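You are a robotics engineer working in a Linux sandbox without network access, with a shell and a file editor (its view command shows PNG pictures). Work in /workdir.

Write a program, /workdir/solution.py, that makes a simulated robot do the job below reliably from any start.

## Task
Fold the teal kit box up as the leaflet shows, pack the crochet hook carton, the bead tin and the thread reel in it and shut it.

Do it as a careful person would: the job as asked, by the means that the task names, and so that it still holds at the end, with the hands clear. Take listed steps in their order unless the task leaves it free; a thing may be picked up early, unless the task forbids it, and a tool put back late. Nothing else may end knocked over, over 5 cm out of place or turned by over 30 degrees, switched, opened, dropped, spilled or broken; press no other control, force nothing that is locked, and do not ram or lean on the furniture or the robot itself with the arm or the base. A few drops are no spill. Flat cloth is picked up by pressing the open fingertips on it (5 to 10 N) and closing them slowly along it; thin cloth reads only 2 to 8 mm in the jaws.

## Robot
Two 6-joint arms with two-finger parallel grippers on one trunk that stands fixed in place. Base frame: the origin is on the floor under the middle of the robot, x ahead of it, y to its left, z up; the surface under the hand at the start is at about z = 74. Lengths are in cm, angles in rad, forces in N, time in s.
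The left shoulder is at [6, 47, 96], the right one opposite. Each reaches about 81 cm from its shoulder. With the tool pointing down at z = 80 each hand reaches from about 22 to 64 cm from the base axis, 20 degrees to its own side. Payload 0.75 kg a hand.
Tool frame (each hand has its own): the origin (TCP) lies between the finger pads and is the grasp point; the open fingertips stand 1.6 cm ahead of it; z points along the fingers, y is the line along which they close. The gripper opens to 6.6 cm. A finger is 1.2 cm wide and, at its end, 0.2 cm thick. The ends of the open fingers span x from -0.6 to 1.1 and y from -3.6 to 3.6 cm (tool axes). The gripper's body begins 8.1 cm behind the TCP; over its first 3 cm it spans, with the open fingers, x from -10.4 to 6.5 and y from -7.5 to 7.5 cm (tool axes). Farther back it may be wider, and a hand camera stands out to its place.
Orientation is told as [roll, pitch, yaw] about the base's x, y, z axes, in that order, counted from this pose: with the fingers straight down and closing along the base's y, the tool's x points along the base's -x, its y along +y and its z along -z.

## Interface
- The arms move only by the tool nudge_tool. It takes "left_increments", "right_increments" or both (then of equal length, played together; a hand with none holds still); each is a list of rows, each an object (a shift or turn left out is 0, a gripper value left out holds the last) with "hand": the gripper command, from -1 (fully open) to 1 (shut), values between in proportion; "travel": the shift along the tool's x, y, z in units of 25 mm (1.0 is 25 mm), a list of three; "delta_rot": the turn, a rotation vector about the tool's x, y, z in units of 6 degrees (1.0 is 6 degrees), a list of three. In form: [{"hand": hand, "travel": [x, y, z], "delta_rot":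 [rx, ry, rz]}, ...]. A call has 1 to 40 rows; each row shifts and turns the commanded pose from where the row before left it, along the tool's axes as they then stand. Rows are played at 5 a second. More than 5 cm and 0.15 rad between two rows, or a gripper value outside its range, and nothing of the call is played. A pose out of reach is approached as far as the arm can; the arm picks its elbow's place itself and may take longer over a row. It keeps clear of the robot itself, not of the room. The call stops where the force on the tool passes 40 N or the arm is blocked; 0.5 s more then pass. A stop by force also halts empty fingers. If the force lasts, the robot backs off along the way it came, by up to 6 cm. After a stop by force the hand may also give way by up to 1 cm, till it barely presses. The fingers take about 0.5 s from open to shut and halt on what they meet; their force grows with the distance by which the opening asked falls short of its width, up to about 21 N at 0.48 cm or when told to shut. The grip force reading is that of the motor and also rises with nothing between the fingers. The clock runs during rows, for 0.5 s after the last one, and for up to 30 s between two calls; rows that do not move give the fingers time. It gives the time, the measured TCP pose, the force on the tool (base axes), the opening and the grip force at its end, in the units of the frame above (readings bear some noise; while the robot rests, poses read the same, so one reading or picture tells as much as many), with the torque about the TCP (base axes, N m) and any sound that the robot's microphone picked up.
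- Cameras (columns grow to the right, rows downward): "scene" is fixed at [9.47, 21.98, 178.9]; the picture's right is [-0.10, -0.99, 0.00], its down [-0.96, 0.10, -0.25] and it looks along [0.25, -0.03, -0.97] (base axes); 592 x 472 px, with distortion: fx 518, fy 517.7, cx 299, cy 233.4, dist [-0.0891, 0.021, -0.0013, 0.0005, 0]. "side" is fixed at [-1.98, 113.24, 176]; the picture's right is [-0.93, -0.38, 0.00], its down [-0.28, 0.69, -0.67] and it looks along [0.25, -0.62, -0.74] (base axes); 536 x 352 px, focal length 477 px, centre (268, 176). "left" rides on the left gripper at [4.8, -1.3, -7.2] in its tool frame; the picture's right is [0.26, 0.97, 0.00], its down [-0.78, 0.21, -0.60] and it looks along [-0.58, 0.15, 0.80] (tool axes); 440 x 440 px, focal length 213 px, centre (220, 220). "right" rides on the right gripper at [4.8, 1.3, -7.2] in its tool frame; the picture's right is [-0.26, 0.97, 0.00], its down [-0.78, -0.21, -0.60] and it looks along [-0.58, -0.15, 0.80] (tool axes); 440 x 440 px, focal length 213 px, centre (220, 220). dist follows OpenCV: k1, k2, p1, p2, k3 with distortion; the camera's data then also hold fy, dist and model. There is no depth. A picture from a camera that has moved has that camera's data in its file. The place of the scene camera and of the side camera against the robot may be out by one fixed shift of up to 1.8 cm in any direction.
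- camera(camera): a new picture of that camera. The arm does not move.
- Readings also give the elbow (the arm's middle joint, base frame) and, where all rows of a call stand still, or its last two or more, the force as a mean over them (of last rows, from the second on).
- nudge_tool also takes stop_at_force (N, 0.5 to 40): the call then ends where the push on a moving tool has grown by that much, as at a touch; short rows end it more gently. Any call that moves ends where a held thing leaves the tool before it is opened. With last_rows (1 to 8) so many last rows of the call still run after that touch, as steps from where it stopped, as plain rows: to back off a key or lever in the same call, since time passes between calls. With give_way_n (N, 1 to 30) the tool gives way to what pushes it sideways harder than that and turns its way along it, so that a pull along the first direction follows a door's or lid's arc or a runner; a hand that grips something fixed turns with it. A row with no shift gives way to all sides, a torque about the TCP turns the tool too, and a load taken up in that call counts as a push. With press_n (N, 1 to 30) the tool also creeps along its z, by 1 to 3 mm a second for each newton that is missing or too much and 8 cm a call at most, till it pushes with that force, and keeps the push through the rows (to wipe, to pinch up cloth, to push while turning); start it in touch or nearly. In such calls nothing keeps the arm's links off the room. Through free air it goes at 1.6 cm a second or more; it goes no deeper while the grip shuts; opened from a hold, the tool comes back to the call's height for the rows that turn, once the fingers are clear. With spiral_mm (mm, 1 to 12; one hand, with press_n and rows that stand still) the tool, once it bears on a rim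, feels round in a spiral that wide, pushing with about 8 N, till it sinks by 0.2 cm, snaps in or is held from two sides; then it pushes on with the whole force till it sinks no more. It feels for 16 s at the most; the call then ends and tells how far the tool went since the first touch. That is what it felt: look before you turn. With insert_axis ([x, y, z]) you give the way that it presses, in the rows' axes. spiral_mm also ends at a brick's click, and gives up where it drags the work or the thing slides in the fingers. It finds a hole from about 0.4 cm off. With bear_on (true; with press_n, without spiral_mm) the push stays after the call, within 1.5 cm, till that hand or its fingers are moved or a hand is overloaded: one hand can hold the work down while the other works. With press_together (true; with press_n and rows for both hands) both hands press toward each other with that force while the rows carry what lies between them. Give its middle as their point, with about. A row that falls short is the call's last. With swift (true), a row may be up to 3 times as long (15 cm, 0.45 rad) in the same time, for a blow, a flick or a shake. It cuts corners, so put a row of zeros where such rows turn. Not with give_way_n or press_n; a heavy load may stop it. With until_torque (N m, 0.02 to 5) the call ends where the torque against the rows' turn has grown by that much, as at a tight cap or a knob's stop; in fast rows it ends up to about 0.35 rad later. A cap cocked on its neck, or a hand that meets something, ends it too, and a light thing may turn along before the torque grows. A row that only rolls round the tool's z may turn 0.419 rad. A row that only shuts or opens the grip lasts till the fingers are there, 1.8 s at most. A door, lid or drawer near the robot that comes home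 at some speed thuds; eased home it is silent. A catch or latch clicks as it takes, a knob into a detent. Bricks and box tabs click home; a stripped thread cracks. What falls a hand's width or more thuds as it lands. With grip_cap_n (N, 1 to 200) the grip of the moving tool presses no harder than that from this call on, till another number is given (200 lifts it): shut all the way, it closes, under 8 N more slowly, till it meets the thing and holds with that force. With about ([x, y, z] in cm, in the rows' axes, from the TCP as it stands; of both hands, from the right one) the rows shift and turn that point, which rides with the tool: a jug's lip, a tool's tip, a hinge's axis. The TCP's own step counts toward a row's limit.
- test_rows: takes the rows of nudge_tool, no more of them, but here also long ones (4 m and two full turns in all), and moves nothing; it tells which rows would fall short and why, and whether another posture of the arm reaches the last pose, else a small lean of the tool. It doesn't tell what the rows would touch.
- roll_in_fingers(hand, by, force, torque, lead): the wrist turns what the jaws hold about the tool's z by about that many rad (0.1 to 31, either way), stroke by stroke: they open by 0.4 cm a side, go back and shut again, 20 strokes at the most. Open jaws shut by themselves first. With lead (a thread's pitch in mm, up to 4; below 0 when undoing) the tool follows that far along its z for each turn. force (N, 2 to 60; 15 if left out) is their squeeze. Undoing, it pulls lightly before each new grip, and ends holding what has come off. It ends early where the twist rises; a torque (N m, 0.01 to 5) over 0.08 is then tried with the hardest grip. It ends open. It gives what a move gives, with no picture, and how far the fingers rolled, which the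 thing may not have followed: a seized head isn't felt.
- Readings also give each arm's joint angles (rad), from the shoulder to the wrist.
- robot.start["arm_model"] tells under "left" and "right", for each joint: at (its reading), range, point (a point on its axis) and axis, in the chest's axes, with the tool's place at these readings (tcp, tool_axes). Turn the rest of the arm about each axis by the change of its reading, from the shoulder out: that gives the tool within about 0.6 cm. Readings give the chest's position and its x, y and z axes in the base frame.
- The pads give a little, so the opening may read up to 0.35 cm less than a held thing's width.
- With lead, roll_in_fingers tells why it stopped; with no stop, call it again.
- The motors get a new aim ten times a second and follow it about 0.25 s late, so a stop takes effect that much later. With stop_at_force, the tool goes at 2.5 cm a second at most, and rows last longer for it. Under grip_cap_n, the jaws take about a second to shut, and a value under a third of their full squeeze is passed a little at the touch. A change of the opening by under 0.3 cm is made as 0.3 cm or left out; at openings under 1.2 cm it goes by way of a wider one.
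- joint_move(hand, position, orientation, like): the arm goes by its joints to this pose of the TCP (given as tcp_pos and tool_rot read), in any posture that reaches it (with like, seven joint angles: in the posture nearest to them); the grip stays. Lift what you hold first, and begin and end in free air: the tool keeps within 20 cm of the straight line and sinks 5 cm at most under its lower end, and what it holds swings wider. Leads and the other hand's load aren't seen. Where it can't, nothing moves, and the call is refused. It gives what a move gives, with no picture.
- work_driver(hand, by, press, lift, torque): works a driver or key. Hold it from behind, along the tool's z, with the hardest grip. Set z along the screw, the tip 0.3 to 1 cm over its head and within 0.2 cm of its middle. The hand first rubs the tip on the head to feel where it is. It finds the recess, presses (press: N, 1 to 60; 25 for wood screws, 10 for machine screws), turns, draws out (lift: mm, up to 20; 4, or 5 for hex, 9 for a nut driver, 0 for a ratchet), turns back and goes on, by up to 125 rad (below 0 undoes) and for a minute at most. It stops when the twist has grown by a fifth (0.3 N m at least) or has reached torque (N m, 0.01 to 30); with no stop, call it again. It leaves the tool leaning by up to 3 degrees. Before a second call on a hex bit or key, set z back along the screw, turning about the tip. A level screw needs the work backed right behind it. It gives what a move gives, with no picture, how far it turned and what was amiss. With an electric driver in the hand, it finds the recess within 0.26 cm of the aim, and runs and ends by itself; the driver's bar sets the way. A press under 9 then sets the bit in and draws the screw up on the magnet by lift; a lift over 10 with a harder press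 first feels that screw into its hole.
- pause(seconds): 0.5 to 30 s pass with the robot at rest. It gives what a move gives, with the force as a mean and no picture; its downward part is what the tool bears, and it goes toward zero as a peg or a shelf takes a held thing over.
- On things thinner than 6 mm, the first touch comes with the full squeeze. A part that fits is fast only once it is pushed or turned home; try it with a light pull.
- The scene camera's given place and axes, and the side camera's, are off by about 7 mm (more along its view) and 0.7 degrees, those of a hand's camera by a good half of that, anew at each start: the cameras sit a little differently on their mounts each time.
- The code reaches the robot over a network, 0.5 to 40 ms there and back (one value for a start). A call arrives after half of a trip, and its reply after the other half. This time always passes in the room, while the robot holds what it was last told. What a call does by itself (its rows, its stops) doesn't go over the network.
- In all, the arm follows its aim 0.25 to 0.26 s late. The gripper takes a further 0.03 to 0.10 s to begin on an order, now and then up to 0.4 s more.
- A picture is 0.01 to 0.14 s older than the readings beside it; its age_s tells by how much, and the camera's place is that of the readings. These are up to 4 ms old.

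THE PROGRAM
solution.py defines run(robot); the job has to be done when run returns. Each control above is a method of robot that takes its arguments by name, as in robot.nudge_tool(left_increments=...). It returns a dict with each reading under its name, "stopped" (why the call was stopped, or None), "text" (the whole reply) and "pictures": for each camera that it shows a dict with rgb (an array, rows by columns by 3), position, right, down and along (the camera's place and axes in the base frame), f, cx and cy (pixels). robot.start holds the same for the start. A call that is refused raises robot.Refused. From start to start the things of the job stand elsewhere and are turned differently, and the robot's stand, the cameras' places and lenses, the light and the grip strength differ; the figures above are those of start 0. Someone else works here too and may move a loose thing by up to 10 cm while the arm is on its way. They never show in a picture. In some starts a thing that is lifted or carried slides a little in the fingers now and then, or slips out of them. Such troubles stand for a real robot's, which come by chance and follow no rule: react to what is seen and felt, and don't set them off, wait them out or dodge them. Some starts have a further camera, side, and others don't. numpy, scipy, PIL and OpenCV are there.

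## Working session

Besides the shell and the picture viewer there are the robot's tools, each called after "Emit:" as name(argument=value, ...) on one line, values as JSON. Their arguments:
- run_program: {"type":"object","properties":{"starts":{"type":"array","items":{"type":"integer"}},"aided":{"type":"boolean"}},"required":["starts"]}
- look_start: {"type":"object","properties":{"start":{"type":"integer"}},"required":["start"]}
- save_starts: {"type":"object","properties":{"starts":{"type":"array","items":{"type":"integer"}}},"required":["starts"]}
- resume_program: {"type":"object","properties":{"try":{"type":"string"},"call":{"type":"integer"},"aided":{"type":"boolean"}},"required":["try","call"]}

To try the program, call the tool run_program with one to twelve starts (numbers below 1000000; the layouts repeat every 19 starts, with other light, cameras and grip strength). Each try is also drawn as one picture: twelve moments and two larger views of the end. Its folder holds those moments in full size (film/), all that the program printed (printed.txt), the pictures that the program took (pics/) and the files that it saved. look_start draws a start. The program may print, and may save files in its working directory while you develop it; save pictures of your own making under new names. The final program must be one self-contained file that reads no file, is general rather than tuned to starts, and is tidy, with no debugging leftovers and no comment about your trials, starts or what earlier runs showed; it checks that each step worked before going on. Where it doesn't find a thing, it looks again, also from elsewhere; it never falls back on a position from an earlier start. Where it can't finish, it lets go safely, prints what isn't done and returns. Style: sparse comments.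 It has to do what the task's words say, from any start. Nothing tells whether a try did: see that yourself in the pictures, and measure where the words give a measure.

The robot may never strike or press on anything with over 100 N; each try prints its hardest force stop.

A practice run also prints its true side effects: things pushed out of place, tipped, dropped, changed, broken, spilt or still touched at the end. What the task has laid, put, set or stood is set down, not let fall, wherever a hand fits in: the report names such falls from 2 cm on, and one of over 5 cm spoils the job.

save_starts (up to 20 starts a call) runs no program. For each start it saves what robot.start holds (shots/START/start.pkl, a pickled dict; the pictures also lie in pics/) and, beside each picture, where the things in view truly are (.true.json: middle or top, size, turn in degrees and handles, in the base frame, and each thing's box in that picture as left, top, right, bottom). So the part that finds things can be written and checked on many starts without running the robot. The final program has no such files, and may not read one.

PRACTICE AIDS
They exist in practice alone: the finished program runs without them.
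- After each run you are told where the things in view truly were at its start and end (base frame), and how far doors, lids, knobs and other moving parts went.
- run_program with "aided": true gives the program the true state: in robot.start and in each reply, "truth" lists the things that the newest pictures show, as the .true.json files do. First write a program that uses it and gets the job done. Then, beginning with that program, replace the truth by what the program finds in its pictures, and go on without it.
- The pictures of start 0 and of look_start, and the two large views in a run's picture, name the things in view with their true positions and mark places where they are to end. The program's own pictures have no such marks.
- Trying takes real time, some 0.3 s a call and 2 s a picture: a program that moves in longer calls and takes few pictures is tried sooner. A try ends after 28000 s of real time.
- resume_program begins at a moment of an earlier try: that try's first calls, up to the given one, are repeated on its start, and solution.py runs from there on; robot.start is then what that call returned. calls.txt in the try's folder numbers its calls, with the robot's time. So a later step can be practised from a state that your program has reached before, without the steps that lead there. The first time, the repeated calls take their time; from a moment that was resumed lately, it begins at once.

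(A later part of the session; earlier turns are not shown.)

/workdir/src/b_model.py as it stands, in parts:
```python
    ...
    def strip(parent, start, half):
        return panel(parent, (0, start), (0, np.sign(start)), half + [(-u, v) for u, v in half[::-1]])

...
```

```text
truly, at the end (base frame, cm): teal kit box middle [39.4, -0.1, 74.1], turned 0.0 degrees; crochet hook carton middle [39.8, 3.3, 75.0], turned -1.0 degrees; teal kit box inside top [39.4, 0.0, 74.2], turned 0.0 degrees; bead tin middle [36.0, -2.4, 75.1], turned -126.0 degrees; thread reel middle [43.5, -2.1, 75.1], turned 123.0 degrees; small bead cup middle [49.0, -63.5, 75.3], turned -90.0 degrees; cone seat middle [45.0, -73.0, 75.1], turned -90.0 degrees; lime thread cone middle [54.0, -72.0, 79.9], turned -90.0 degrees; teal kit box wall top middle [39.3, -8.4, 79.5], turned to 95.0 degrees (shut 90.0, open 0.0); teal kit box left back ear middle [33.7, 8.2, 76.8], turned to 89.5 degrees (shut 90.0, open 0.0); teal kit box left front ear middle [33.7, -8.3, 76.8], turned to 89.6 degrees (shut 90.0, open 0.0); teal kit box front wall middle [39.3, -8.6, 76.8], turned to 89.5 degrees (shut 90.0, open 0.0); teal kit box back wall middle [39.5, 8.5, 76.8], turned to 87.8 degrees (shut 90.0, open 0.0); teal kit box inner wall middle [39.3, -8.1, 76.8], turned to 84.2 degrees (shut 90.0, open 0.0); teal kit box lid flap middle [39.3, -7.7, 77.0], turned to 87.1 degrees (shut 90.0, open 0.0); teal kit box right front ear middle [45.0, -8.4, 76.8], turned to 89.6 degrees (shut 90.0, open 0.0)
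truly, parts that move: teal kit box left front ear turns from 90 (shut) to 0 (open) degrees: -0 at the start, -59.6 to 160.3 on the way, 89.6 at the end; teal kit box left side turns from 90 (shut) to 0 (open) degrees: -0 at the start, -0 to 157.8 on the way, 89.8 at the end; teal kit box back wall turns from 90 (shut) to 0 (open) degrees: -0 at the start, -10.3 to 90.5 on the way, 87.8 at the end; teal kit box left back ear turns from 90 (shut) to 0 (open) degrees: 0 at the start, -59.5 to 91.7 on the way, 89.5 at the end; teal kit box inner wall turns from 90 (shut) to 0 (open) degrees: -0 at the start, -0.1 to 129.9 on the way, 84.2 at the end; teal kit box front wall turns from 90 (shut) to 0 (open) degrees: -0 at the start, -0.2 to 90.6 on the way, 89.5 at the end; teal kit box right side turns from 90 (shut) to 0 (open) degrees: -0 at the start, -0 to 152.4 on the way, 89.8 at the end; teal kit box right back ear turns from 90 (shut) to 0 (open) degrees: 0 at the start, -37.4 to 92.3 on the way, 89.5 at the end
0@0 1@36 2@86 3@197 4@229 5@232 6@271 7@300 8@316 9@457 10@490 11@515 12@559 calls 592 1568s
44 carry: the carton did not stay in the grip
fw=90 t=95 iw=84 bw=88 l=93 fl=87 ns=90 nw=93 nfe=90 nbe=90 fs=90 fw=96 ffe=90 fbe=90 box [39.4, -0.1, 74.1] 0.0 t0

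start 68: the program ran to its end; ended at 1060 s after 598 calls; force stops 2, the hardest at 40 N; side effects: none; picture: runs/065_start68/film.png
truly, at the start (base frame, cm): teal kit box middle [47.6, 15.3, 74.1], turned 19.0 degrees; crochet hook carton middle [45.4, -16.0, 74.8], turned -11.0 degrees; teal kit box inside top [47.5, 15.4, 74.2], turned 19.0 degrees; bead tin middle [24.9, -7.3, 74.9], turned -88.0 degrees; thread reel middle [39.7, -7.4, 74.9], turned -57.0 degrees; teal kit box left side middle [36.9, 11.6, 74.1], turned to -0.0 degrees (shut 90.0, open 0.0); teal kit box left back ear middle [33.3, 22.1, 74.1], turned to 0.0 degrees (shut 90.0, open 0.0); teal kit box left front ear middle [40.6, 1.1, 74.1], turned to -0.0 degrees (shut 90.0, open 0.0); teal kit box back wall middle [43.9, 25.9, 74.1], turned to -0.0 degrees (shut 90.0, open 0.0); teal kit box left lid wing middle [30.4, 33.0, 74.1], turned to 0.0 degrees (shut 90.0, open 0.0); teal kit box front wall middle [51.2, 4.8, 74.1], turned to -0.0 degrees (shut 90.0, open 0.0); teal kit box wall top middle [52.2, 2.0, 74.1], turned to -0.0 degrees (shut 90.0, open 0.0); teal kit box lid middle [40.4, 36.1, 74.1], turned to 0.0 degrees (shut 90.0, open 0.0); teal kit box inner wall middle [53.2, -0.7, 74.1], turned to -0.0 degrees (shut 90.0, open 0.0); teal kit box right side middle [58.3, 19.0, 74.1], turned to -0.0 degrees (shut 90.0, open 0.0); teal kit box right back ear middle [54.6, 29.5, 74.1], turned to 0.0 degrees (shut 90.0, open 0.0)
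truly, at the end (base frame, cm): teal kit box middle [38.6, -1.2, 74.1], turned -2.0 degrees; crochet hook carton middle [38.4, 2.1, 75.0], turned -1.0 degrees; teal kit box inside top [38.6, -1.0, 74.2], turned -2.0 degrees; bead tin middle [34.8, -3.4, 75.1], turned -112.0 degrees; thread reel middle [42.5, -3.3, 75.1], turned -104.0 degrees; teal kit box wall top middle [38.3, -9.4, 79.5], turned to 94.9 degrees (shut 90.0, open 0.0); cone seat middle [40.0, -78.0, 75.1], turned -90.0 degrees; teal kit box left front ear middle [32.6, -9.2, 76.8], turned to 89.6 degrees (shut 90.0, open 0.0); teal kit box front wall middle [38.3, -9.6, 76.8], turned to 89.5 degrees (shut 90.0, open 0.0); teal kit box inner wall middle [38.3, -9.1, 76.8], turned to 84.4 degrees (shut 90.0, open 0.0); teal kit box left back ear middle [33.1, 7.3, 76.8], turned to 89.5 degrees (shut 90.0, open 0.0); teal kit box lid flap middle [38.3, -8.8, 76.6], turned to 86.0 degrees (shut 90.0, open 0.0); teal kit box back wall middle [38.8, 7.4, 76.8], turned to 88.2 degrees (shut 90.0, open 0.0); teal kit box right front ear middle [44.0, -9.6, 76.8], turned to 89.6 degrees (shut 90.0, open 0.0)
truly, parts that move: teal kit box left side turns from 90 (shut) to 0 (open) degrees: -0 at the start, -0 to 150.5 on the way, 89.7 at the end; teal kit box left back ear turns from 90 (shut) to 0 (open) degrees: 0 at the start, -33.9 to 90.1 on the way, 89.5 at the end; teal kit box left front ear turns from 90 (shut) to 0 (open) degrees: -0 at the start, -34 to 160 on the way, 89.6 at the end; teal kit box back wall turns from 90 (shut) to 0 (open) degrees: -0 at the start, -15.1 to 90.5 on the way, 88.2 at the end; teal kit box left lid wing turns from 90 (shut) to 0 (open) degrees: 0 at the start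, 0 to 159.5 on the way, 91.8 at the end; teal kit box front wall turns from 90 (shut) to 0 (open) degrees: -0 at the start, -0.2 to 90.6 on the way, 89.5 at the end; teal kit box wall top turns from 90 (shut) to 0 (open) degrees: -0 at the start, -0.1 to 96.2 on the way, 94.9 at the end; teal kit box lid turns from 90 (shut) to 0 (open) degrees: 0 at the start, -0.2 to 94.4 on the way, 93.9 at the end
0@0 1@35 2@63 3@189 4@222 5@225 6@257 7@330 8@346 9@446 10@495 11@521 12@565 calls 598 1583s

fw=90 t=95 iw=84 bw=88 l=94 fl=86 ns=90 nw=92 nfe=90 nbe=90 fs=90 fw=90 ffe=90 fbe=90 box [38.6, -1.2, 74.1] -2.0 t0

start 69: the program ran to its end; ended at 1033 s after 598 calls; force stops 2, the hardest at 40 N; side effects: none; picture: runs/065_start69/film.png
truly, at the start (base frame, cm): teal kit box middle [40.7, 21.8, 74.1], turned -29.0 degrees; crochet hook carton middle [37.8, -15.2, 74.8], turned 5.0 degrees; teal kit box inside top [40.8, 21.9, 74.2], turned -29.0 degrees; bead tin middle [33.2, -7.0, 74.9], turned -76.0 degrees; thread reel middle [40.3, -6.9, 74.9], turned -70.0 degrees; teal kit box left side middle [30.9, 27.3, 74.1], turned to -0.0 degrees (shut 90.0, open 0.0); teal kit box front wall middle [35.2, 12.0, 74.1], turned to -0.0 degrees (shut 90.0, open 0.0); teal kit box left front ear middle [25.4, 17.6, 74.1], turned to -0.0 degrees (shut 90.0, open 0.0); teal kit box wall top middle [33.8, 9.5, 74.1], turned to -0.0 degrees (shut 90.0, open 0.0); teal kit box back wall middle [46.2, 31.5, 74.1], turned to -0.0 degrees (shut 90.0, open 0.0); teal kit box left back ear middle [36.4, 37.0, 74.1], turned to 0.0 degrees (shut 90.0, open 0.0); teal kit box inner wall middle [32.4, 7.0, 74.1], turned to -0.0 degrees (shut 90.0,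 open 0.0); teal kit box right side middle [50.6, 16.2, 74.1], turned to -0.0 degrees (shut 90.0, open 0.0); teal kit box right front ear middle [45.1, 6.5, 74.1], turned to -0.0 degrees (shut 90.0, open 0.0); teal kit box right back ear middle [56.0, 25.9, 74.1], turned to 0.0 degrees (shut 90.0, open 0.0); teal kit box lid middle [51.5, 40.9, 74.1], turned to 0.0 degrees (shut 90.0, open 0.0)
truly, at the end (base frame, cm): teal kit box middle [39.0, -0.9, 74.1], turned 1.0 degrees; crochet hook carton middle [38.9, 2.4, 75.0], turned 1.0 degrees; teal kit box inside top [39.0, -0.8, 74.2], turned 1.0 degrees; bead tin middle [35.3, -3.4, 75.1], turned -98.0 degrees; thread reel middle [42.9, -3.1, 75.1], turned -115.0 degrees; teal kit box wall top middle [39.2, -9.2, 79.5], turned to 95.0 degrees (shut 90.0, open 0.0); teal kit box left front ear middle [33.5, -9.3, 76.8], turned to 89.6 degrees (shut 90.0, open 0.0); teal kit box front wall middle [39.2, -9.4, 76.8], turned to 89.5 degrees (shut 90.0, open 0.0); teal kit box inner wall middle [39.2, -8.9, 76.8], turned to 84.2 degrees (shut 90.0, open 0.0); teal kit box lid flap middle [39.2, -8.6, 76.6], turned to 85.6 degrees (shut 90.0, open 0.0); teal kit box left back ear middle [33.2, 7.2, 76.8], turned to 89.5 degrees (shut 90.0, open 0.0); cone seat middle [45.0, -78.0, 75.1], turned -90.0 degrees; teal kit box back wall middle [38.9, 7.6, 76.8], turned to 87.9 degrees (shut 90.0, open 0.0); teal kit box right front ear middle [44.9, -9.1, 76.8], turned to 89.6 degrees (shut 90.0, open 0.0); lime thread cone middle [54.0, -77.0, 79.9], turned -90.0 degrees
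truly, parts that move: teal kit box left side turns from 90 (shut) to 0 (open) degrees: -0 at the start, -0 to 153.7 on the way, 89.8 at the end; teal kit box front wall turns from 90 (shut) to 0 (open) degrees: -0 at the start, -0.2 to 90.6 on the way, 89.5 at the end; teal kit box left front ear turns from 90 (shut) to 0 (open) degrees: -0 at the start, -43.6 to 159 on the way, 89.6 at the end; teal kit box wall top turns from 90 (shut) to 0 (open) degrees: -0 at the start, -1 to 96.3 on the way, 95 at the end; teal kit box back wall turns from 90 (shut) to 0 (open) degrees: -0 at the start, -16.2 to 90.5 on the way, 87.9 at the end; teal kit box left back ear turns from 90 (shut) to 0 (open) degrees: 0 at the start, -43.5 to 92.2 on the way, 89.5 at the end; teal kit box inner wall turns from 90 (shut) to 0 (open) degrees: -0 at the start, -0.1 to 129.5 on the way, 84.2 at the end; teal kit box right side turns from 90 (shut) to 0 (open) degrees: -0 at the start, -0 to 155.7 on the way, 89.8 at the end
0@0 1@36 2@64 3@169 4@203 5@206 6@237 7@269 8@285 9@433 10@504 11@521 12@565 calls 598 1540s

fw=90 t=95 iw=84 bw=88 l=94 fl=86 ns=90 nw=94 nfe=90 nbe=90 fs=90 fw=93 ffe=90 fbe=90 box [39.0, -0.9, 74.1] 1.0 t0

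start 70: the program ran to its end; ended at 1093 s after 627 calls; force stops 8, the hardest at 42 N; side effects: none; picture: runs/065_start70/film.png
truly, at the start (base frame, cm): teal kit box middle [36.0, 18.3, 74.1], turned -15.0 degrees; crochet hook carton middle [41.5, -16.4, 74.8], turned 21.0 degrees; teal kit box inside top [36.1, 18.5, 74.2], turned -15.0 degrees; bead tin middle [32.0, -7.0, 74.9], turned -87.0 degrees; thread reel middle [51.9, -3.5, 74.9], turned -118.0 degrees; teal kit box front wall middle [33.2, 7.5, 74.1], turned to 0.0 degrees (shut 90.0, open 0.0); teal kit box wall top middle [32.5, 4.7, 74.1], turned to -0.0 degrees (shut 90.0, open 0.0); teal kit box inner wall middle [31.7, 1.9, 74.1], turned to -0.0 degrees (shut 90.0, open 0.0); teal kit box left front ear middle [22.3, 10.4, 74.1], turned to 0.0 degrees (shut 90.0, open 0.0); teal kit box left side middle [25.1, 21.2, 74.1], turned to 0.0 degrees (shut 90.0, open 0.0); teal kit box right front ear middle [44.1, 4.7, 74.1], turned to 0.0 degrees (shut 90.0, open 0.0); teal kit box right side middle [47.0, 15.5, 74.1], turned to 0.0 degrees (shut 90.0, open 0.0); teal kit box back wall middle [38.9, 29.1, 74.1], turned to 0.0 degrees (shut 90.0, open 0.0); teal kit box left back ear middle [28.0, 31.9, 74.1], turned to 0.0 degrees (shut 90.0, open 0.0); teal kit box right back ear middle [49.8, 26.2, 74.1], turned to 0.0 degrees (shut 90.0, open 0.0); teal kit box lid middle [41.6, 39.6, 74.1], turned to -0.0 degrees (shut 90.0, open 0.0)
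truly, at the end (base frame, cm): teal kit box middle [37.4, -0.5, 74.1], turned 0.0 degrees; crochet hook carton middle [37.3, 2.8, 75.0], turned -1.0 degrees; teal kit box inside top [37.4, -0.3, 74.2], turned 0.0 degrees; bead tin middle [33.8, -2.8, 75.1], turned -88.0 degrees; thread reel middle [41.3, -2.7, 75.1], turned 174.0 degrees; small bead cup middle [44.0, -68.5, 75.3], turned -90.0 degrees; teal kit box wall top middle [37.4, -8.7, 79.5], turned to 94.8 degrees (shut 90.0, open 0.0); teal kit box left front ear middle [31.7, -8.7, 76.8], turned to 89.6 degrees (shut 90.0, open 0.0); cone seat middle [40.0, -78.0, 75.1], turned -90.0 degrees; teal kit box left back ear middle [31.7, 7.8, 76.8], turned to 89.5 degrees (shut 90.0, open 0.0); teal kit box front wall middle [37.4, -8.9, 76.8], turned to 89.5 degrees (shut 90.0, open 0.0); lime thread cone middle [49.0, -77.0, 79.9], turned -90.0 degrees; teal kit box inner wall middle [37.4, -8.4, 76.8], turned to 84.4 degrees (shut 90.0, open 0.0); teal kit box back wall middle [37.4, 8.1, 76.8], turned to 87.9 degrees (shut 90.0, open 0.0); teal kit box lid flap middle [37.4, -8.1, 76.7], turned to 85.8 degrees (shut 90.0, open 0.0); teal kit box right front ear middle [43.0, -8.7, 76.8], turned to 89.6 degrees (shut 90.0, open 0.0)
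truly, parts that move: teal kit box front wall turns from 90 (shut) to 0 (open) degrees: 0 at the start, -0.2 to 90.6 on the way, 89.5 at the end; teal kit box wall top turns from 90 (shut) to 0 (open) degrees: -0 at the start, -0.1 to 96.4 on the way, 94.8 at the end; teal kit box inner wall turns from 90 (shut) to 0 (open) degrees: -0 at the start, -0.2 to 140.9 on the way, 84.4 at the end; teal kit box left front ear turns from 90 (shut) to 0 (open) degrees: 0 at the start, -56.8 to 160.8 on the way, 89.6 at the end; teal kit box left side turns from 90 (shut) to 0 (open) degrees: 0 at the start, 0 to 157.1 on the way, 89.8 at the end; teal kit box right front ear turns from 90 (shut) to 0 (open) degrees: 0 at the start, -67.8 to 159.6 on the way, 89.6 at the end; teal kit box right side turns from 90 (shut) to 0 (open) degrees: 0 at the start, 0 to 160.2 on the way, 90.3 at the end; teal kit box back wall turns from 90 (shut) to 0 (open) degrees: 0 at the start, -8.3 to 90.5 on the way, 87.9 at the end
0@0 1@35 2@63 3@197 4@256 5@268 6@308 7@343 8@359 9@492 10@525 11@550 12@594 calls 627 1612s

fw=90 t=95 iw=84 bw=88 l=94 fl=86 ns=90 nw=92 nfe=90 nbe=90 fs=90 fw=94 ffe=90 fbe=90 box [37.4, -0.5, 74.1] 0.0 t0

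start 71: the program ran to its end; ended at 1068 s after 616 calls; force stops 2, the hardest at 40 N; side effects: none; picture: runs/065_start71/film.png
truly, at the start (base frame, cm): teal kit box middle [34.4, 15.1, 74.1], turned 21.0 degrees; crochet hook carton middle [45.4, -18.5, 74.8], turned 8.0 degrees; teal kit box inside top [34.4, 15.2, 74.2], turned 21.0 degrees; bead tin middle [26.7, -6.0, 74.9], turned -105.0 degrees; thread reel middle [49.6, -8.3, 74.9], turned -97.0 degrees; teal kit box inner wall middle [40.7, -0.8, 74.1], turned to -0.0 degrees (shut 90.0, open 0.0); teal kit box left front ear middle [28.0, 0.5, 74.1], turned to -0.0 degrees (shut 90.0, open 0.0); teal kit box right side middle [45.0, 19.2, 74.1], turned to -0.0 degrees (shut 90.0, open 0.0); teal kit box back wall middle [30.3, 25.4, 74.1], turned to -0.0 degrees (shut 90.0, open 0.0); teal kit box wall top middle [39.6, 1.9, 74.1], turned to -0.0 degrees (shut 90.0, open 0.0); teal kit box right back ear middle [40.9, 29.5, 74.1], turned to 0.0 degrees (shut 90.0, open 0.0); teal kit box front wall middle [38.5, 4.7, 74.1], turned to -0.0 degrees (shut 90.0, open 0.0); teal kit box left side middle [23.9, 10.9, 74.1], turned to 0.0 degrees (shut 90.0, open 0.0); teal kit box right front ear middle [49.0, 8.8, 74.1], turned to -0.0 degrees (shut 90.0, open 0.0); teal kit box left back ear middle [19.9, 21.3, 74.1], turned to 0.0 degrees (shut 90.0, open 0.0); teal kit box lid middle [26.4, 35.5, 74.1], turned to -0.0 degrees (shut 90.0, open 0.0)
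truly, at the end (base frame, cm): teal kit box middle [39.5, -0.9, 74.1], turned 1.0 degrees; crochet hook carton middle [39.6, 1.9, 75.0], turned 2.0 degrees; teal kit box inside top [39.5, -0.8, 74.2], turned 1.0 degrees; bead tin middle [36.3, -3.3, 75.1], turned -130.0 degrees; thread reel middle [43.7, -3.3, 75.1], turned -139.0 degrees; small bead cup middle [44.0, -68.5, 75.3], turned -90.0 degrees; teal kit box wall top middle [39.7, -9.1, 79.5], turned to 94.9 degrees (shut 90.0, open 0.0); teal kit box left front ear middle [34.0, -9.2, 76.8], turned to 89.6 degrees (shut 90.0, open 0.0); cone seat middle [40.0, -78.0, 75.1], turned -90.0 degrees; teal kit box front wall middle [39.7, -9.4, 76.8], turned to 89.5 degrees (shut 90.0, open 0.0); lime thread cone middle [49.0, -77.0, 79.9], turned -90.0 degrees; teal kit box inner wall middle [39.7, -8.9, 76.8], turned to 84.4 degrees (shut 90.0, open 0.0); teal kit box left back ear middle [33.6, 7.2, 76.8], turned to 89.5 degrees (shut 90.0, open 0.0); teal kit box lid flap middle [39.7, -8.5, 76.6], turned to 85.6 degrees (shut 90.0, open 0.0); teal kit box back wall middle [39.4, 7.7, 76.8], turned to 87.9 degrees (shut 90.0, open 0.0); teal kit box right front ear middle [45.4, -9.0, 76.8], turned to 89.6 degrees (shut 90.0, open 0.0)
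truly, parts that move: teal kit box inner wall turns from 90 (shut) to 0 (open) degrees: -0 at the start, -0.2 to 137.9 on the way, 84.4 at the end; teal kit box left front ear turns from 90 (shut) to 0 (open) degrees: -0 at the start, -38.4 to 159.5 on the way, 89.6 at the end; teal kit box right side turns from 90 (shut) to 0 (open) degrees: -0 at the start, -0 to 151.8 on the way, 89.8 at the end; teal kit box back wall turns from 90 (shut) to 0 (open) degrees: -0 at the start, -13.3 to 90.5 on the way, 87.9 at the end; teal kit box wall top turns from 90 (shut) to 0 (open) degrees: -0 at the start, -0.1 to 96.2 on the way, 94.9 at the end; teal kit box right back ear turns from 90 (shut) to 0 (open) degrees: 0 at the start, -33.7 to 91.8 on the way, 89.5 at the end; teal kit box front wall turns from 90 (shut) to 0 (open) degrees: -0 at the start, -0.2 to 90.6 on the way, 89.5 at the end; teal kit box left side turns from 90 (shut) to 0 (open) degrees: 0 at the start, 0 to 152.6 on the way, 89.8 at the end
0@0 1@37 2@65 3@178 4@234 5@237 6@268 7@313 8@329 9@473 10@522 11@539 12@583 calls 616 1556s

fw=90 t=95 iw=84 bw=88 l=94 fl=86 ns=90 nw=90 nfe=90 nbe=90 fs=90 fw=91 ffe=90 fbe=90 box [39.5, -0.9, 74.1] 1.0 t0

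start 72: the program ran to its end; ended at 1022 s after 581 calls; force stops 9, the hardest at 44 N; side effects: none; picture: runs/065_start72/film.png
truly, at the start (base frame, cm): teal kit box middle [43.2, 16.1, 74.1], turned 18.0 degrees; crochet hook carton middle [42.6, -19.0, 74.8], turned 20.0 degrees; teal kit box inside top [43.2, 16.2, 74.2], turned 18.0 degrees; bead tin middle [29.5, 0.0, 74.9], turned -104.0 degrees; thread reel middle [38.5, -8.2, 74.9], turned -57.0 degrees; teal kit box left side middle [32.5, 12.5, 74.1], turned to -0.0 degrees (shut 90.0, open 0.0); teal kit box left back ear middle [29.0, 23.1, 74.1], turned to 0.0 degrees (shut 90.0, open 0.0); teal kit box left front ear middle [36.0, 1.9, 74.1], turned to -0.0 degrees (shut 90.0, open 0.0); teal kit box back wall middle [39.7, 26.7, 74.1], turned to -0.0 degrees (shut 90.0, open 0.0); teal kit box front wall middle [46.7, 5.5, 74.1], turned to -0.0 degrees (shut 90.0, open 0.0); teal kit box wall top middle [47.6, 2.7, 74.1], turned to -0.0 degrees (shut 90.0, open 0.0); teal kit box inner wall middle [48.5, -0.1, 74.1], turned to -0.0 degrees (shut 90.0, open 0.0); teal kit box left lid wing middle [26.3, 34.0, 74.1], turned to 0.0 degrees (shut 90.0, open 0.0); teal kit box right side middle [53.9, 19.6, 74.1], turned to -0.0 degrees (shut 90.0, open 0.0); teal kit box lid middle [36.3, 36.9, 74.1], turned to 0.0 degrees (shut 90.0, open 0.0); teal kit box right back ear middle [50.4, 30.2, 74.1], turned to 0.0 degrees (shut 90.0, open 0.0)
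truly, at the end (base frame, cm): teal kit box middle [38.8, -0.9, 74.1], turned 1.0 degrees; crochet hook carton middle [39.1, 2.6, 75.0], turned 1.0 degrees; teal kit box inside top [38.8, -0.7, 74.2], turned 1.0 degrees; bead tin middle [35.0, -3.2, 75.1], turned -145.0 degrees; thread reel middle [42.8, -2.8, 75.1], turned -102.0 degrees; small bead cup middle [49.0, -68.5, 75.3], turned -90.0 degrees; teal kit box wall top middle [38.9, -9.1, 79.5], turned to 94.9 degrees (shut 90.0, open 0.0); teal kit box left front ear middle [33.2, -9.2, 76.8], turned to 89.6 degrees (shut 90.0, open 0.0); teal kit box front wall middle [38.9, -9.3, 76.8], turned to 89.5 degrees (shut 90.0, open 0.0); teal kit box left back ear middle [32.9, 7.3, 76.8], turned to 89.5 degrees (shut 90.0, open 0.0); teal kit box inner wall middle [38.9, -8.8, 76.8], turned to 84.3 degrees (shut 90.0, open 0.0); teal kit box lid flap middle [38.9, -8.5, 76.8], turned to 86.5 degrees (shut 90.0, open 0.0); teal kit box back wall middle [38.6, 7.7, 76.8], turned to 87.9 degrees (shut 90.0, open 0.0); cone seat middle [45.0, -78.0, 75.1], turned -90.0 degrees; teal kit box right front ear middle [44.5, -9.0, 76.8], turned to 89.6 degrees (shut 90.0, open 0.0); teal kit box right back ear middle [44.4, 7.5, 76.8], turned to 89.5 degrees (shut 90.0, open 0.0)
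truly, parts that move: teal kit box left side turns from 90 (shut) to 0 (open) degrees: -0 at the start, -0 to 149.2 on the way, 89.7 at the end; teal kit box left back ear turns from 90 (shut) to 0 (open) degrees: 0 at the start, -27.7 to 92 on the way, 89.5 at the end; teal kit box left front ear turns from 90 (shut) to 0 (open) degrees: -0 at the start, -27.7 to 161.5 on the way, 89.6 at the end; teal kit box back wall turns from 90 (shut) to 0 (open) degrees: -0 at the start, -8.1 to 90.5 on the way, 87.9 at the end; teal kit box front wall turns from 90 (shut) to 0 (open) degrees: -0 at the start, -0.2 to 90.6 on the way, 89.5 at the end; teal kit box wall top turns from 90 (shut) to 0 (open) degrees: -0 at the start, -0.1 to 96.2 on the way, 94.9 at the end; teal kit box inner wall turns from 90 (shut) to 0 (open) degrees: -0 at the start, -0.1 to 135.8 on the way, 84.3 at the end; teal kit box left lid wing turns from 90 (shut) to 0 (open) degrees: 0 at the start, 0 to 162.8 on the way, 96 at the end
0@0 1@37 2@65 3@194 4@229 5@232 6@272 7@301 8@317 9@424 10@487 11@504 12@548 calls 581 1459s

fw=90 t=95 iw=84 bw=88 l=93 fl=86 ns=90 nw=96 nfe=90 nbe=90 fs=90 fw=94 ffe=90 fbe=90 box [38.8, -0.9, 74.1] 1.0 t0

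start 73: the program ran to its end; ended at 1026 s after 575 calls; force stops 0; side effects: none; picture: runs/065_start73/film.png
truly, at the start (base frame, cm): teal kit box middle [47.1, 24.0, 74.1], turned -21.0 degrees; crochet hook carton middle [38.8, -11.5, 74.8], turned -11.0 degrees; teal kit box inside top [47.2, 24.1, 74.2], turned -21.0 degrees; bead tin middle [30.9, -1.8, 74.9], turned -125.0 degrees; thread reel middle [54.5, -2.9, 74.9], turned -121.0 degrees; teal kit box left front ear middle [32.6, 17.7, 74.1], turned to -0.0 degrees (shut 90.0, open 0.0); teal kit box front wall middle [43.1, 13.6, 74.1], turned to -0.0 degrees (shut 90.0, open 0.0); teal kit box left side middle [36.6, 28.1, 74.1], turned to -0.0 degrees (shut 90.0, open 0.0); teal kit box wall top middle [42.1, 10.9, 74.1], turned to -0.0 degrees (shut 90.0, open 0.0); teal kit box inner wall middle [41.0, 8.2, 74.1], turned to -0.0 degrees (shut 90.0, open 0.0); teal kit box left back ear middle [40.6, 38.4, 74.1], turned to 0.0 degrees (shut 90.0, open 0.0); teal kit box right front ear middle [53.6, 9.6, 74.1], turned to -0.0 degrees (shut 90.0, open 0.0); teal kit box back wall middle [51.2, 34.4, 74.1], turned to -0.0 degrees (shut 90.0, open 0.0); teal kit box right side middle [57.7, 20.0, 74.1], turned to -0.0 degrees (shut 90.0, open 0.0); teal kit box right back ear middle [61.7, 30.3, 74.1], turned to 0.0 degrees (shut 90.0, open 0.0); teal kit box left lid wing middle [45.5, 48.6, 74.1], turned to 0.0 degrees (shut 90.0, open 0.0)
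truly, at the end (base frame, cm): teal kit box middle [39.3, 0.2, 74.1], turned 1.0 degrees; crochet hook carton middle [39.3, 3.2, 75.0], turned 1.0 degrees; teal kit box inside top [39.3, 0.3, 74.2], turned 1.0 degrees; bead tin middle [35.7, -2.1, 75.1], turned -169.0 degrees; thread reel middle [43.4, -2.1, 75.1], turned 170.0 degrees; small bead cup middle [49.0, -63.5, 75.3], turned -90.0 degrees; cone seat middle [45.0, -73.0, 75.1], turned -90.0 degrees; teal kit box wall top middle [39.5, -8.1, 79.5], turned to 94.9 degrees (shut 90.0, open 0.0); teal kit box left front ear middle [33.8, -8.2, 76.8], turned to 89.6 degrees (shut 90.0, open 0.0); lime thread cone middle [54.0, -72.0, 79.9], turned -90.0 degrees; teal kit box left back ear middle [33.5, 8.3, 76.8], turned to 89.5 degrees (shut 90.0, open 0.0); teal kit box front wall middle [39.5, -8.3, 76.8], turned to 89.5 degrees (shut 90.0, open 0.0); teal kit box back wall middle [39.2, 8.7, 76.8], turned to 87.9 degrees (shut 90.0, open 0.0); teal kit box inner wall middle [39.5, -7.8, 76.8], turned to 84.4 degrees (shut 90.0, open 0.0); teal kit box lid flap middle [39.4, -7.5, 76.7], turned to 85.9 degrees (shut 90.0, open 0.0); teal kit box right front ear middle [45.1, -8.0, 76.8], turned to 89.6 degrees (shut 90.0, open 0.0)
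truly, parts that move: teal kit box left front ear turns from 90 (shut) to 0 (open) degrees: -0 at the start, -29 to 161.4 on the way, 89.6 at the end; teal kit box front wall turns from 90 (shut) to 0 (open) degrees: -0 at the start, -0.2 to 90.6 on the way, 89.5 at the end; teal kit box left side turns from 90 (shut) to 0 (open) degrees: -0 at the start, -0 to 150.6 on the way, 89.8 at the end; teal kit box wall top turns from 90 (shut) to 0 (open) degrees: -0 at the start, -0.1 to 96.7 on the way, 94.9 at the end; teal kit box inner wall turns from 90 (shut) to 0 (open) degrees: -0 at the start, -0.1 to 126.6 on the way, 84.4 at the end; teal kit box left back ear turns from 90 (shut) to 0 (open) degrees: 0 at the start, -29 to 91.2 on the way, 89.5 at the end; teal kit box right front ear turns from 90 (shut) to 0 (open) degrees: -0 at the start, -70.7 to 159.2 on the way, 89.6 at the end; teal kit box back wall turns from 90 (shut) to 0 (open) degrees: -0 at the start, -8.7 to 90.5 on the way, 87.9 at the end
0@0 1@36 2@64 3@180 4@214 5@226 6@258 7@291 8@307 9@442 10@473 11@498 12@542 calls 575 1507s

fw=90 t=95 iw=84 bw=88 l=94 fl=86 ns=90 nw=92 nfe=90 nbe=90 fs=90 fw=93 ffe=90 fbe=90 box [39.3, 0.2, 74.1] 1.0 t0
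```

```bash
cd /workdir && f() { sed -E 's/ (nw|nfe|nbe|fs|ns|ffe|fbe|t|iw|fw|bw|fl|l)=[0-9-]+//g' | cut -c1-175; }; echo 62; awk '$1>=477 && $1<=500' runs/065_start62/trace.txt | f | head -40; echo 66; awk '$1>=36 && $1<=58' runs/065_start66/trace.txt | f | head -36
```

```text
62
477   SEE slr q0.02 0.00 4 c495 (38.7 -1.0 -1) d(0.02 0.05 -0.6) bw 14~2[14] l 8~3[8] fl 78~2[77] 
477 -- calls 25 box [38.8, -0.4, 74.1] 0.0 t0
477 == 11 pack the things
478   . travel  L12 (-10.74 45.43 22.13) g6.61/0 F[10, -1, 0] box [38.8, -0.4, 74.1] 0.0 t0
479   . travel  R19 (-0.66 -1.31 19.15) g6.61/0 F[-14, -19, -5] box [38.8, -0.4, 74.1] 0.0 t0
479   MISS right [ 0.22  0.   -0.78] 1.3
481   SEE sr q0.01 0.00 0 c283 (38.7 -1.0 -1) d(-0.02 0.08 -0.6) bw 14~1[14] l 8~2[8] 
482   THINGS r tin UNSEEN reel UNSEEN carton UNSEEN
482 carry right tin Spot(xy=array([34.8443696 , -2.91690245]), heading=-0.6187978975238486)
483   . travel  R11 (-5.50 -24.91 12.93) g6.61/0 F[1, 3, 6] box [38.8, -0.4, 74.1] 0.0 t0
484   THINGS r tin [ 34.1 -25.1] h45 [-0.4 -0.3]
485   . travel  R7 (-4.10 -24.41 3.68) g6.61/0 F[2, 2, 6] box [38.8, -0.4, 74.1] 0.0 t0
486   . carry  R3 (-4.32 -24.24 0.49) g6.61/0 F[2, 1, 5] box [38.8, -0.4, 74.1] 0.0 t0
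487   . carry  R1 (-4.52 -24.17 0.31) g0.00/15 F[-1, 0, 2] box [38.8, -0.4, 74.1] 0.0 t0
488   . carry  R1 (-4.56 -24.12 0.30) g5.89/0 F[-3, -2, 3] box [38.8, -0.4, 74.1] 0.0 t0
489   . carry  R5 (-4.30 -23.95 7.37) g5.89/0 F[-1, -1, -8] box [38.8, -0.4, 74.1] 0.0 t0
489 SETBACK carry the tin did not stay in the grip
490   .   L3 (-10.82 45.40 22.13) g6.61/0 F[7, -2, 2] box [38.8, -0.4, 74.1] 0.0 t0
491   .   R3 (-4.35 -23.77 8.33) g6.57/0 F[-2, -1, -9] box [38.8, -0.4, 74.1] 0.0 t0
492   . travel  R12 (-0.64 -1.27 19.84) g6.57/0 F[-12, -20, -6] box [38.8, -0.4, 74.1] 0.0 t0
494   SEE sr q0.01 0.00 0 c273 (38.7 -0.9 -1) d(-0.04 0.09 -0.6) l 8~1[8] 
495   THINGS r tin UNSEEN reel UNSEEN carton UNSEEN
495 carry right tin Spot(xy=array([34.83140746, -2.90694459]), heading=-0.6219328318423346)
496   . travel  R11 (-5.22 -24.88 12.78) g6.57/0 F[0, -1, 4] box [38.8, -0.4, 74.1] 0.0 t0
497   THINGS r tin [ 27.8 -20.5] h90 [-0.4 -0.1]
498   . travel  R5 (-11.34 -20.29 13.04) g6.57/0 F[2, 2, 7] box [38.8, -0.4, 74.1] 0.0 t0
499   THINGS r tin [ 27.8 -20.6] h180 [-0.4 -0.2]
500   . travel  R7 (-10.49 -19.96 3.39) g6.57/0 F[2, 3, 5] box [38.8, -0.4, 74.1] 0.0 t0
66
 36   . travel  R19 (-42.16 -56.24 21.78) g6.59/0 F[9, 0, -1]  box [43.1, 23.8, 74.1] 25.0 t0
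 36   MISS right [-0.29 -0.1  -0.62] 1.0
 36   SEE r q0.00 0.00 1 c158 (42.8 23.8 25) d(0.00 0.00 -0.4)  
 36   SEE r q0.00 0.00 2 c19 (42.7 23.6 24) d(0.00 0.00 -0.6)  
 36   SEE r q0.01 0.00 0 c72 (42.7 23.6 24) d(0.00 0.00 -0.6)  
 36   SEE r q0.00 0.00 3 c228 (42.7 23.6 24) d(0.00 0.00 -0.6)  
 36   SEE r q0.01 0.01 1 c362 (42.7 23.6 25) d(0.00 0.00 -0.5)  
 36   SEE r q0.01 0.00 0 c262 (42.7 23.6 25) d(0.00 0.00 -0.5)  
 36   SEE r q0.01 0.00 1 c602 (42.7 23.6 25) d(0.00 0.00 -0.4)  
 36 -- calls 36  box [43.1, 23.8, 74.1] 25.0 t0
 36 == 1 make room
 36 find_things
 37   THINGS s tin [38.6 -2.1] h112 [-0.4 -0.2] reel [53.5 -0.3] h180 [-0.4 -0.2] carton [ 38.8 -11.8] h173 [-0.3 -0.4]
 37 carry right carton Spot(xy=array([ 51., -19.]), heading=90)
 38   . travel  R12 (-18.95 -31.00 12.72) g6.59/0 F[-10, -11, 0]  box [43.1, 23.8, 74.1] 25.0 t0
 39   THINGS r carton [ 38.8 -11.3] h173 [-0.3  0.1]
 40   . travel  R11 (-17.75 -30.08 3.76) g4.60/0 F[0, 2, 5]  box [43.1, 23.8, 74.1] 25.0 t0
 41   . carry  R3 (-17.99 -30.09 1.48) g4.67/3 F[1, 1, 17]  box [43.1, 23.8, 74.1] 25.0 t0
 42   . carry  R1 (-17.71 -30.58 1.49) g0.00/4 F[-6, -10, 15]  box [43.1, 23.8, 74.1] 25.0 t0
 43   . carry  R1 (-17.66 -30.49 1.59) g3.59/0 F[1, 2, 1]  box [43.1, 23.8, 74.1] 25.0 t0
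 44   . carry  R5 (-18.14 -30.38 7.30) g3.59/0 F[-1, -1, -7]  box [43.1, 23.8, 74.1] 25.0 t0
 44 SETBACK carry the carton did not stay in the grip
 45   .   L3 (-4.29 25.54 22.35) g6.59/0 F[6, -1, 0]  box [43.1, 23.8, 74.1] 25.0 t0
 46   .   R3 (-18.17 -30.75 8.42) g5.09/0 F[2, 3, -6]  box [43.1, 23.8, 74.1] 25.0 t0
 46 find_things
 47   . travel  R15 (-41.45 -56.22 21.99) g6.59/0 F[11, 2, 1]  box [43.1, 23.8, 74.1] 25.0 t0
 48   THINGS s tin [38.6 -2.1] h153 [-0.4 -0.2] reel [53.5 -0.3] h180 [-0.4 -0.2] carton [ 45.6 -13.9] h173 [-0.3 -0.4]
 48 carry right carton Spot(xy=array([ 51., -19.]), heading=90)
 49   . travel  R15 (-13.78 -35.80 13.06) g6.59/0 F[-11, -11, -1]  box [43.1, 23.8, 74.1] 25.0 t0
 50   THINGS r carton [ 45.7 -13.5] h174 [-0.2  0. ]
 51   . travel  R12 (-12.59 -35.00 3.62) g4.60/0 F[2, 4, 5]  box [43.1, 23.8, 74.1] 25.0 t0
 52   . carry  R3 (-12.70 -35.04 0.52) g4.60/0 F[1, 0, 4]  box [43.1, 23.8, 74.1] 25.0 t0
 53   . carry  R1 (-12.77 -34.92 0.42) g2.53/9 F[0, 0, 6]  box [43.1, 23.8, 74.1] 25.0 t0
 54   . carry  R18 (-10.20 -42.19 2.72) g2.53/10 F[-3, -1, 3]  box [43.1, 23.8, 74.1] 25.0 t0
 55   . carry  R4 (-10.26 -42.20 0.70) g2.53/10 F[-14, -8, 9]  box [43.1, 23.8, 74.1] 25.0 t0
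 56   . carry  R1 (-10.13 -42.19 0.41) g3.63/0 F[0, 0, 4]  box [43.1, 23.8, 74.1] 25.0 t0
```

```bash
cd /workdir && for d in runs/065_start*; do echo "${d#runs/}"; for st in "2 3" "3 4" "8 9" "9 10"; do set -- $st; echo -n "   $1: "; awk "/== $1 /,/== $2 /" $d/trace.txt | python3 -c "
import sys,re
out='';cur=None
K={'near side':'ns','far side':'fs','near wing':'nw','far wing':'fw','inner':'iw','flap':'fl'}
for l in sys.stdin:
    m=re.match(r' *\d+ (lever_up|overbend) ([a-z ]+?)( [0-9.]+)?$',l.strip('\n'))
    if m:
        if cur!=K[m[2]]: out+=' |'+K[m[2]]
        cur=K[m[2]]; out+=' '+m[1][0].upper(); new=1
    elif re.match(r' *\d+ slide_box',l): out+=' s'
    elif 'SEE' in l and cur and new:
        k=re.findall(r' %s (-?\d+)~\d+\[(-?\d+)\]'%cur,l)
        if k: out+=k[-1][0]+('' if abs(int(k[-1][0])-int(k[-1][1]))<4 else '[%s]'%k[-1][1]); new=0
print(out[:200])"; done; done
```

```text
065_start61
   2:  |ns L19 L34 L75 s O84 s O90 s |fs L-1 s L14[18] s L28 s L38 s L79 s O90
   3:  s |iw L4[10] s L13[20] s L26[30]
   8:  s |fw L-5[1] s L3[18] s L35 s L81 s O95 s s |nw L19 s L52 s L86 s O94
   9:  s |fl L-2 s L14[23] s L79
065_start62
   2:  |ns L2 L17 L31 L76 s O88 s |fs L3 s L14 s L30 s L76 s O86
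   3:  s |iw L6[11] s L20 s L38
   8:  s |fw L-0[4] s L21 s L34 s L79 s O92 s s |nw L17[21] s L77 s O91
   9:  s |fl L-1 s L14[22] s L76
065_start63
   2:  |ns L17 L33 L77 s O90 s |fs L-1 s L6 s L19 s L36 s L76 s O88
   3:  s |iw L4[10] s L13[18] s L22[28]
   8:  s |fw L-6[0] s L-8[2] s L-4[21] s L39 s L78 s O79 s O94 s s |nw L21 s L38 s L79 s O93
   9:  s |fl L18[23] s L78
065_start64
   2:  |ns L17 L33 L76 s O84 s O92 s |fs L7 s L17 s L21 s L36 s L78 s O91
   3:  s |iw L-0 s L9[13] s L16[23] s L78
   8:  s |fw L-0[8] s L24 s L42 s L83 s O94 s s |nw L19 s L77 s O86 s O87 s O95
   9:  s |fl L12[21] s L78
065_start65
   2:  |ns L16 L33 L74 s O89 s |fs L2 s L16 s L24 s L71 s O78 s O84 s O90
   3:  s |iw L7[12] s L18 s L27
   8:  s |fw L-4[0] s L-5[1] s L-2[3] s L-2[18] s L34 s L78 s O84 s O94 s s |nw L-2[6] s L21[26] s L80 s O79 s O79 s O79 s O79 s O89 s O93
   9:  s |fl L11[22] s L75
065_start66
   2:  |ns L16 L33 L76 s O91 s |fs L14 s L26 s L38 s L80 s O88
   3:  s |iw L10 s L22[26]
   8:  s |fw L-3[5] s L6[20] s L35 s L81 s O86 s O96 s s |nw L20 s L70[81] s O89 s O88 s O89 s O93
   9:  s |fl L13[22] s L78
065_start68
   2:  |ns L17 L32 L76 s O87 s |fs L1 s L16 s L26 s L34 s L74 s O88
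   3:  s |iw L8[12] s L17[21] s L27
   8:  s |fw L3[7] s L27 s L41 s L83 s O91 s s |nw L18[22] s L76 s O91
   9:  s |fl L-3[2] s L15[23] s L77
065_start69
   2:  |ns L16 L31 L77 s O89 s |fs L11 s L25 s L34 s L74 s O90
   3:  s |iw L9 s L15[19] s L24
   8:  s |fw L-3 s L-3 s L-3[2] s L3[21] s L35 s L80 s O93 s s |nw L2 s L15[20] s L35 s L78 s O93
   9:  s |fl L-4[1] s L9[22] s L28[38] s L79
065_start70
   2:  |fs L8 L16 L27 L72 s O84 s O93 s |ns L18 s L30 s L74 s O91
   3:  s |iw L1 s L10 s L18 s L31
   8:  s |fw L-4[0] s L-7[0] s L-7[2] s L15 s L31 s L80 s O94 s s |nw L17[23] s L73[78] s O91
   9:  s |fl L12[20] s L77
065_start71
   2:  |fs L6 L19 L33 L78 s O88 s |ns L18 s L32 s L77 s O88
   3:  s |iw L2[7] s L10[15] s L23
   8:  s |fw L-7[0] s L-5[3] s L-6[16] s L31 s L79 s O86 s O91 s s |nw L-4[3] s L20 s L69[79] s O90
   9:  s |fl L12[21] s L33[38] s L77
065_start72
   2:  |ns L1 L16 L30 L77 s O87 s |fs L4 s L20 s L32 s L73 s O89
   3:  s |iw L10 s L16[20] s L30
   8:  s |fw L-1[5] s L19 s L41 s L81 s O95 s s |nw L17[22] s L67[80] s O88 s O96
   9:  s |fl L9[21] s L21[35] s L77
065_start73
   2:  |ns L18 L32 L74 s O87 s |fs L8 s L20 s L28 s L73 s O86 s O94
   3:  s |iw L12 s L23
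   8:  s |fw L-7[2] s L9[19] s L34 s L81 s O88 s O93 s s |nw L3 s L20 s L76 s O77 s O92
   9:  s |fl L13[22] s L75
```

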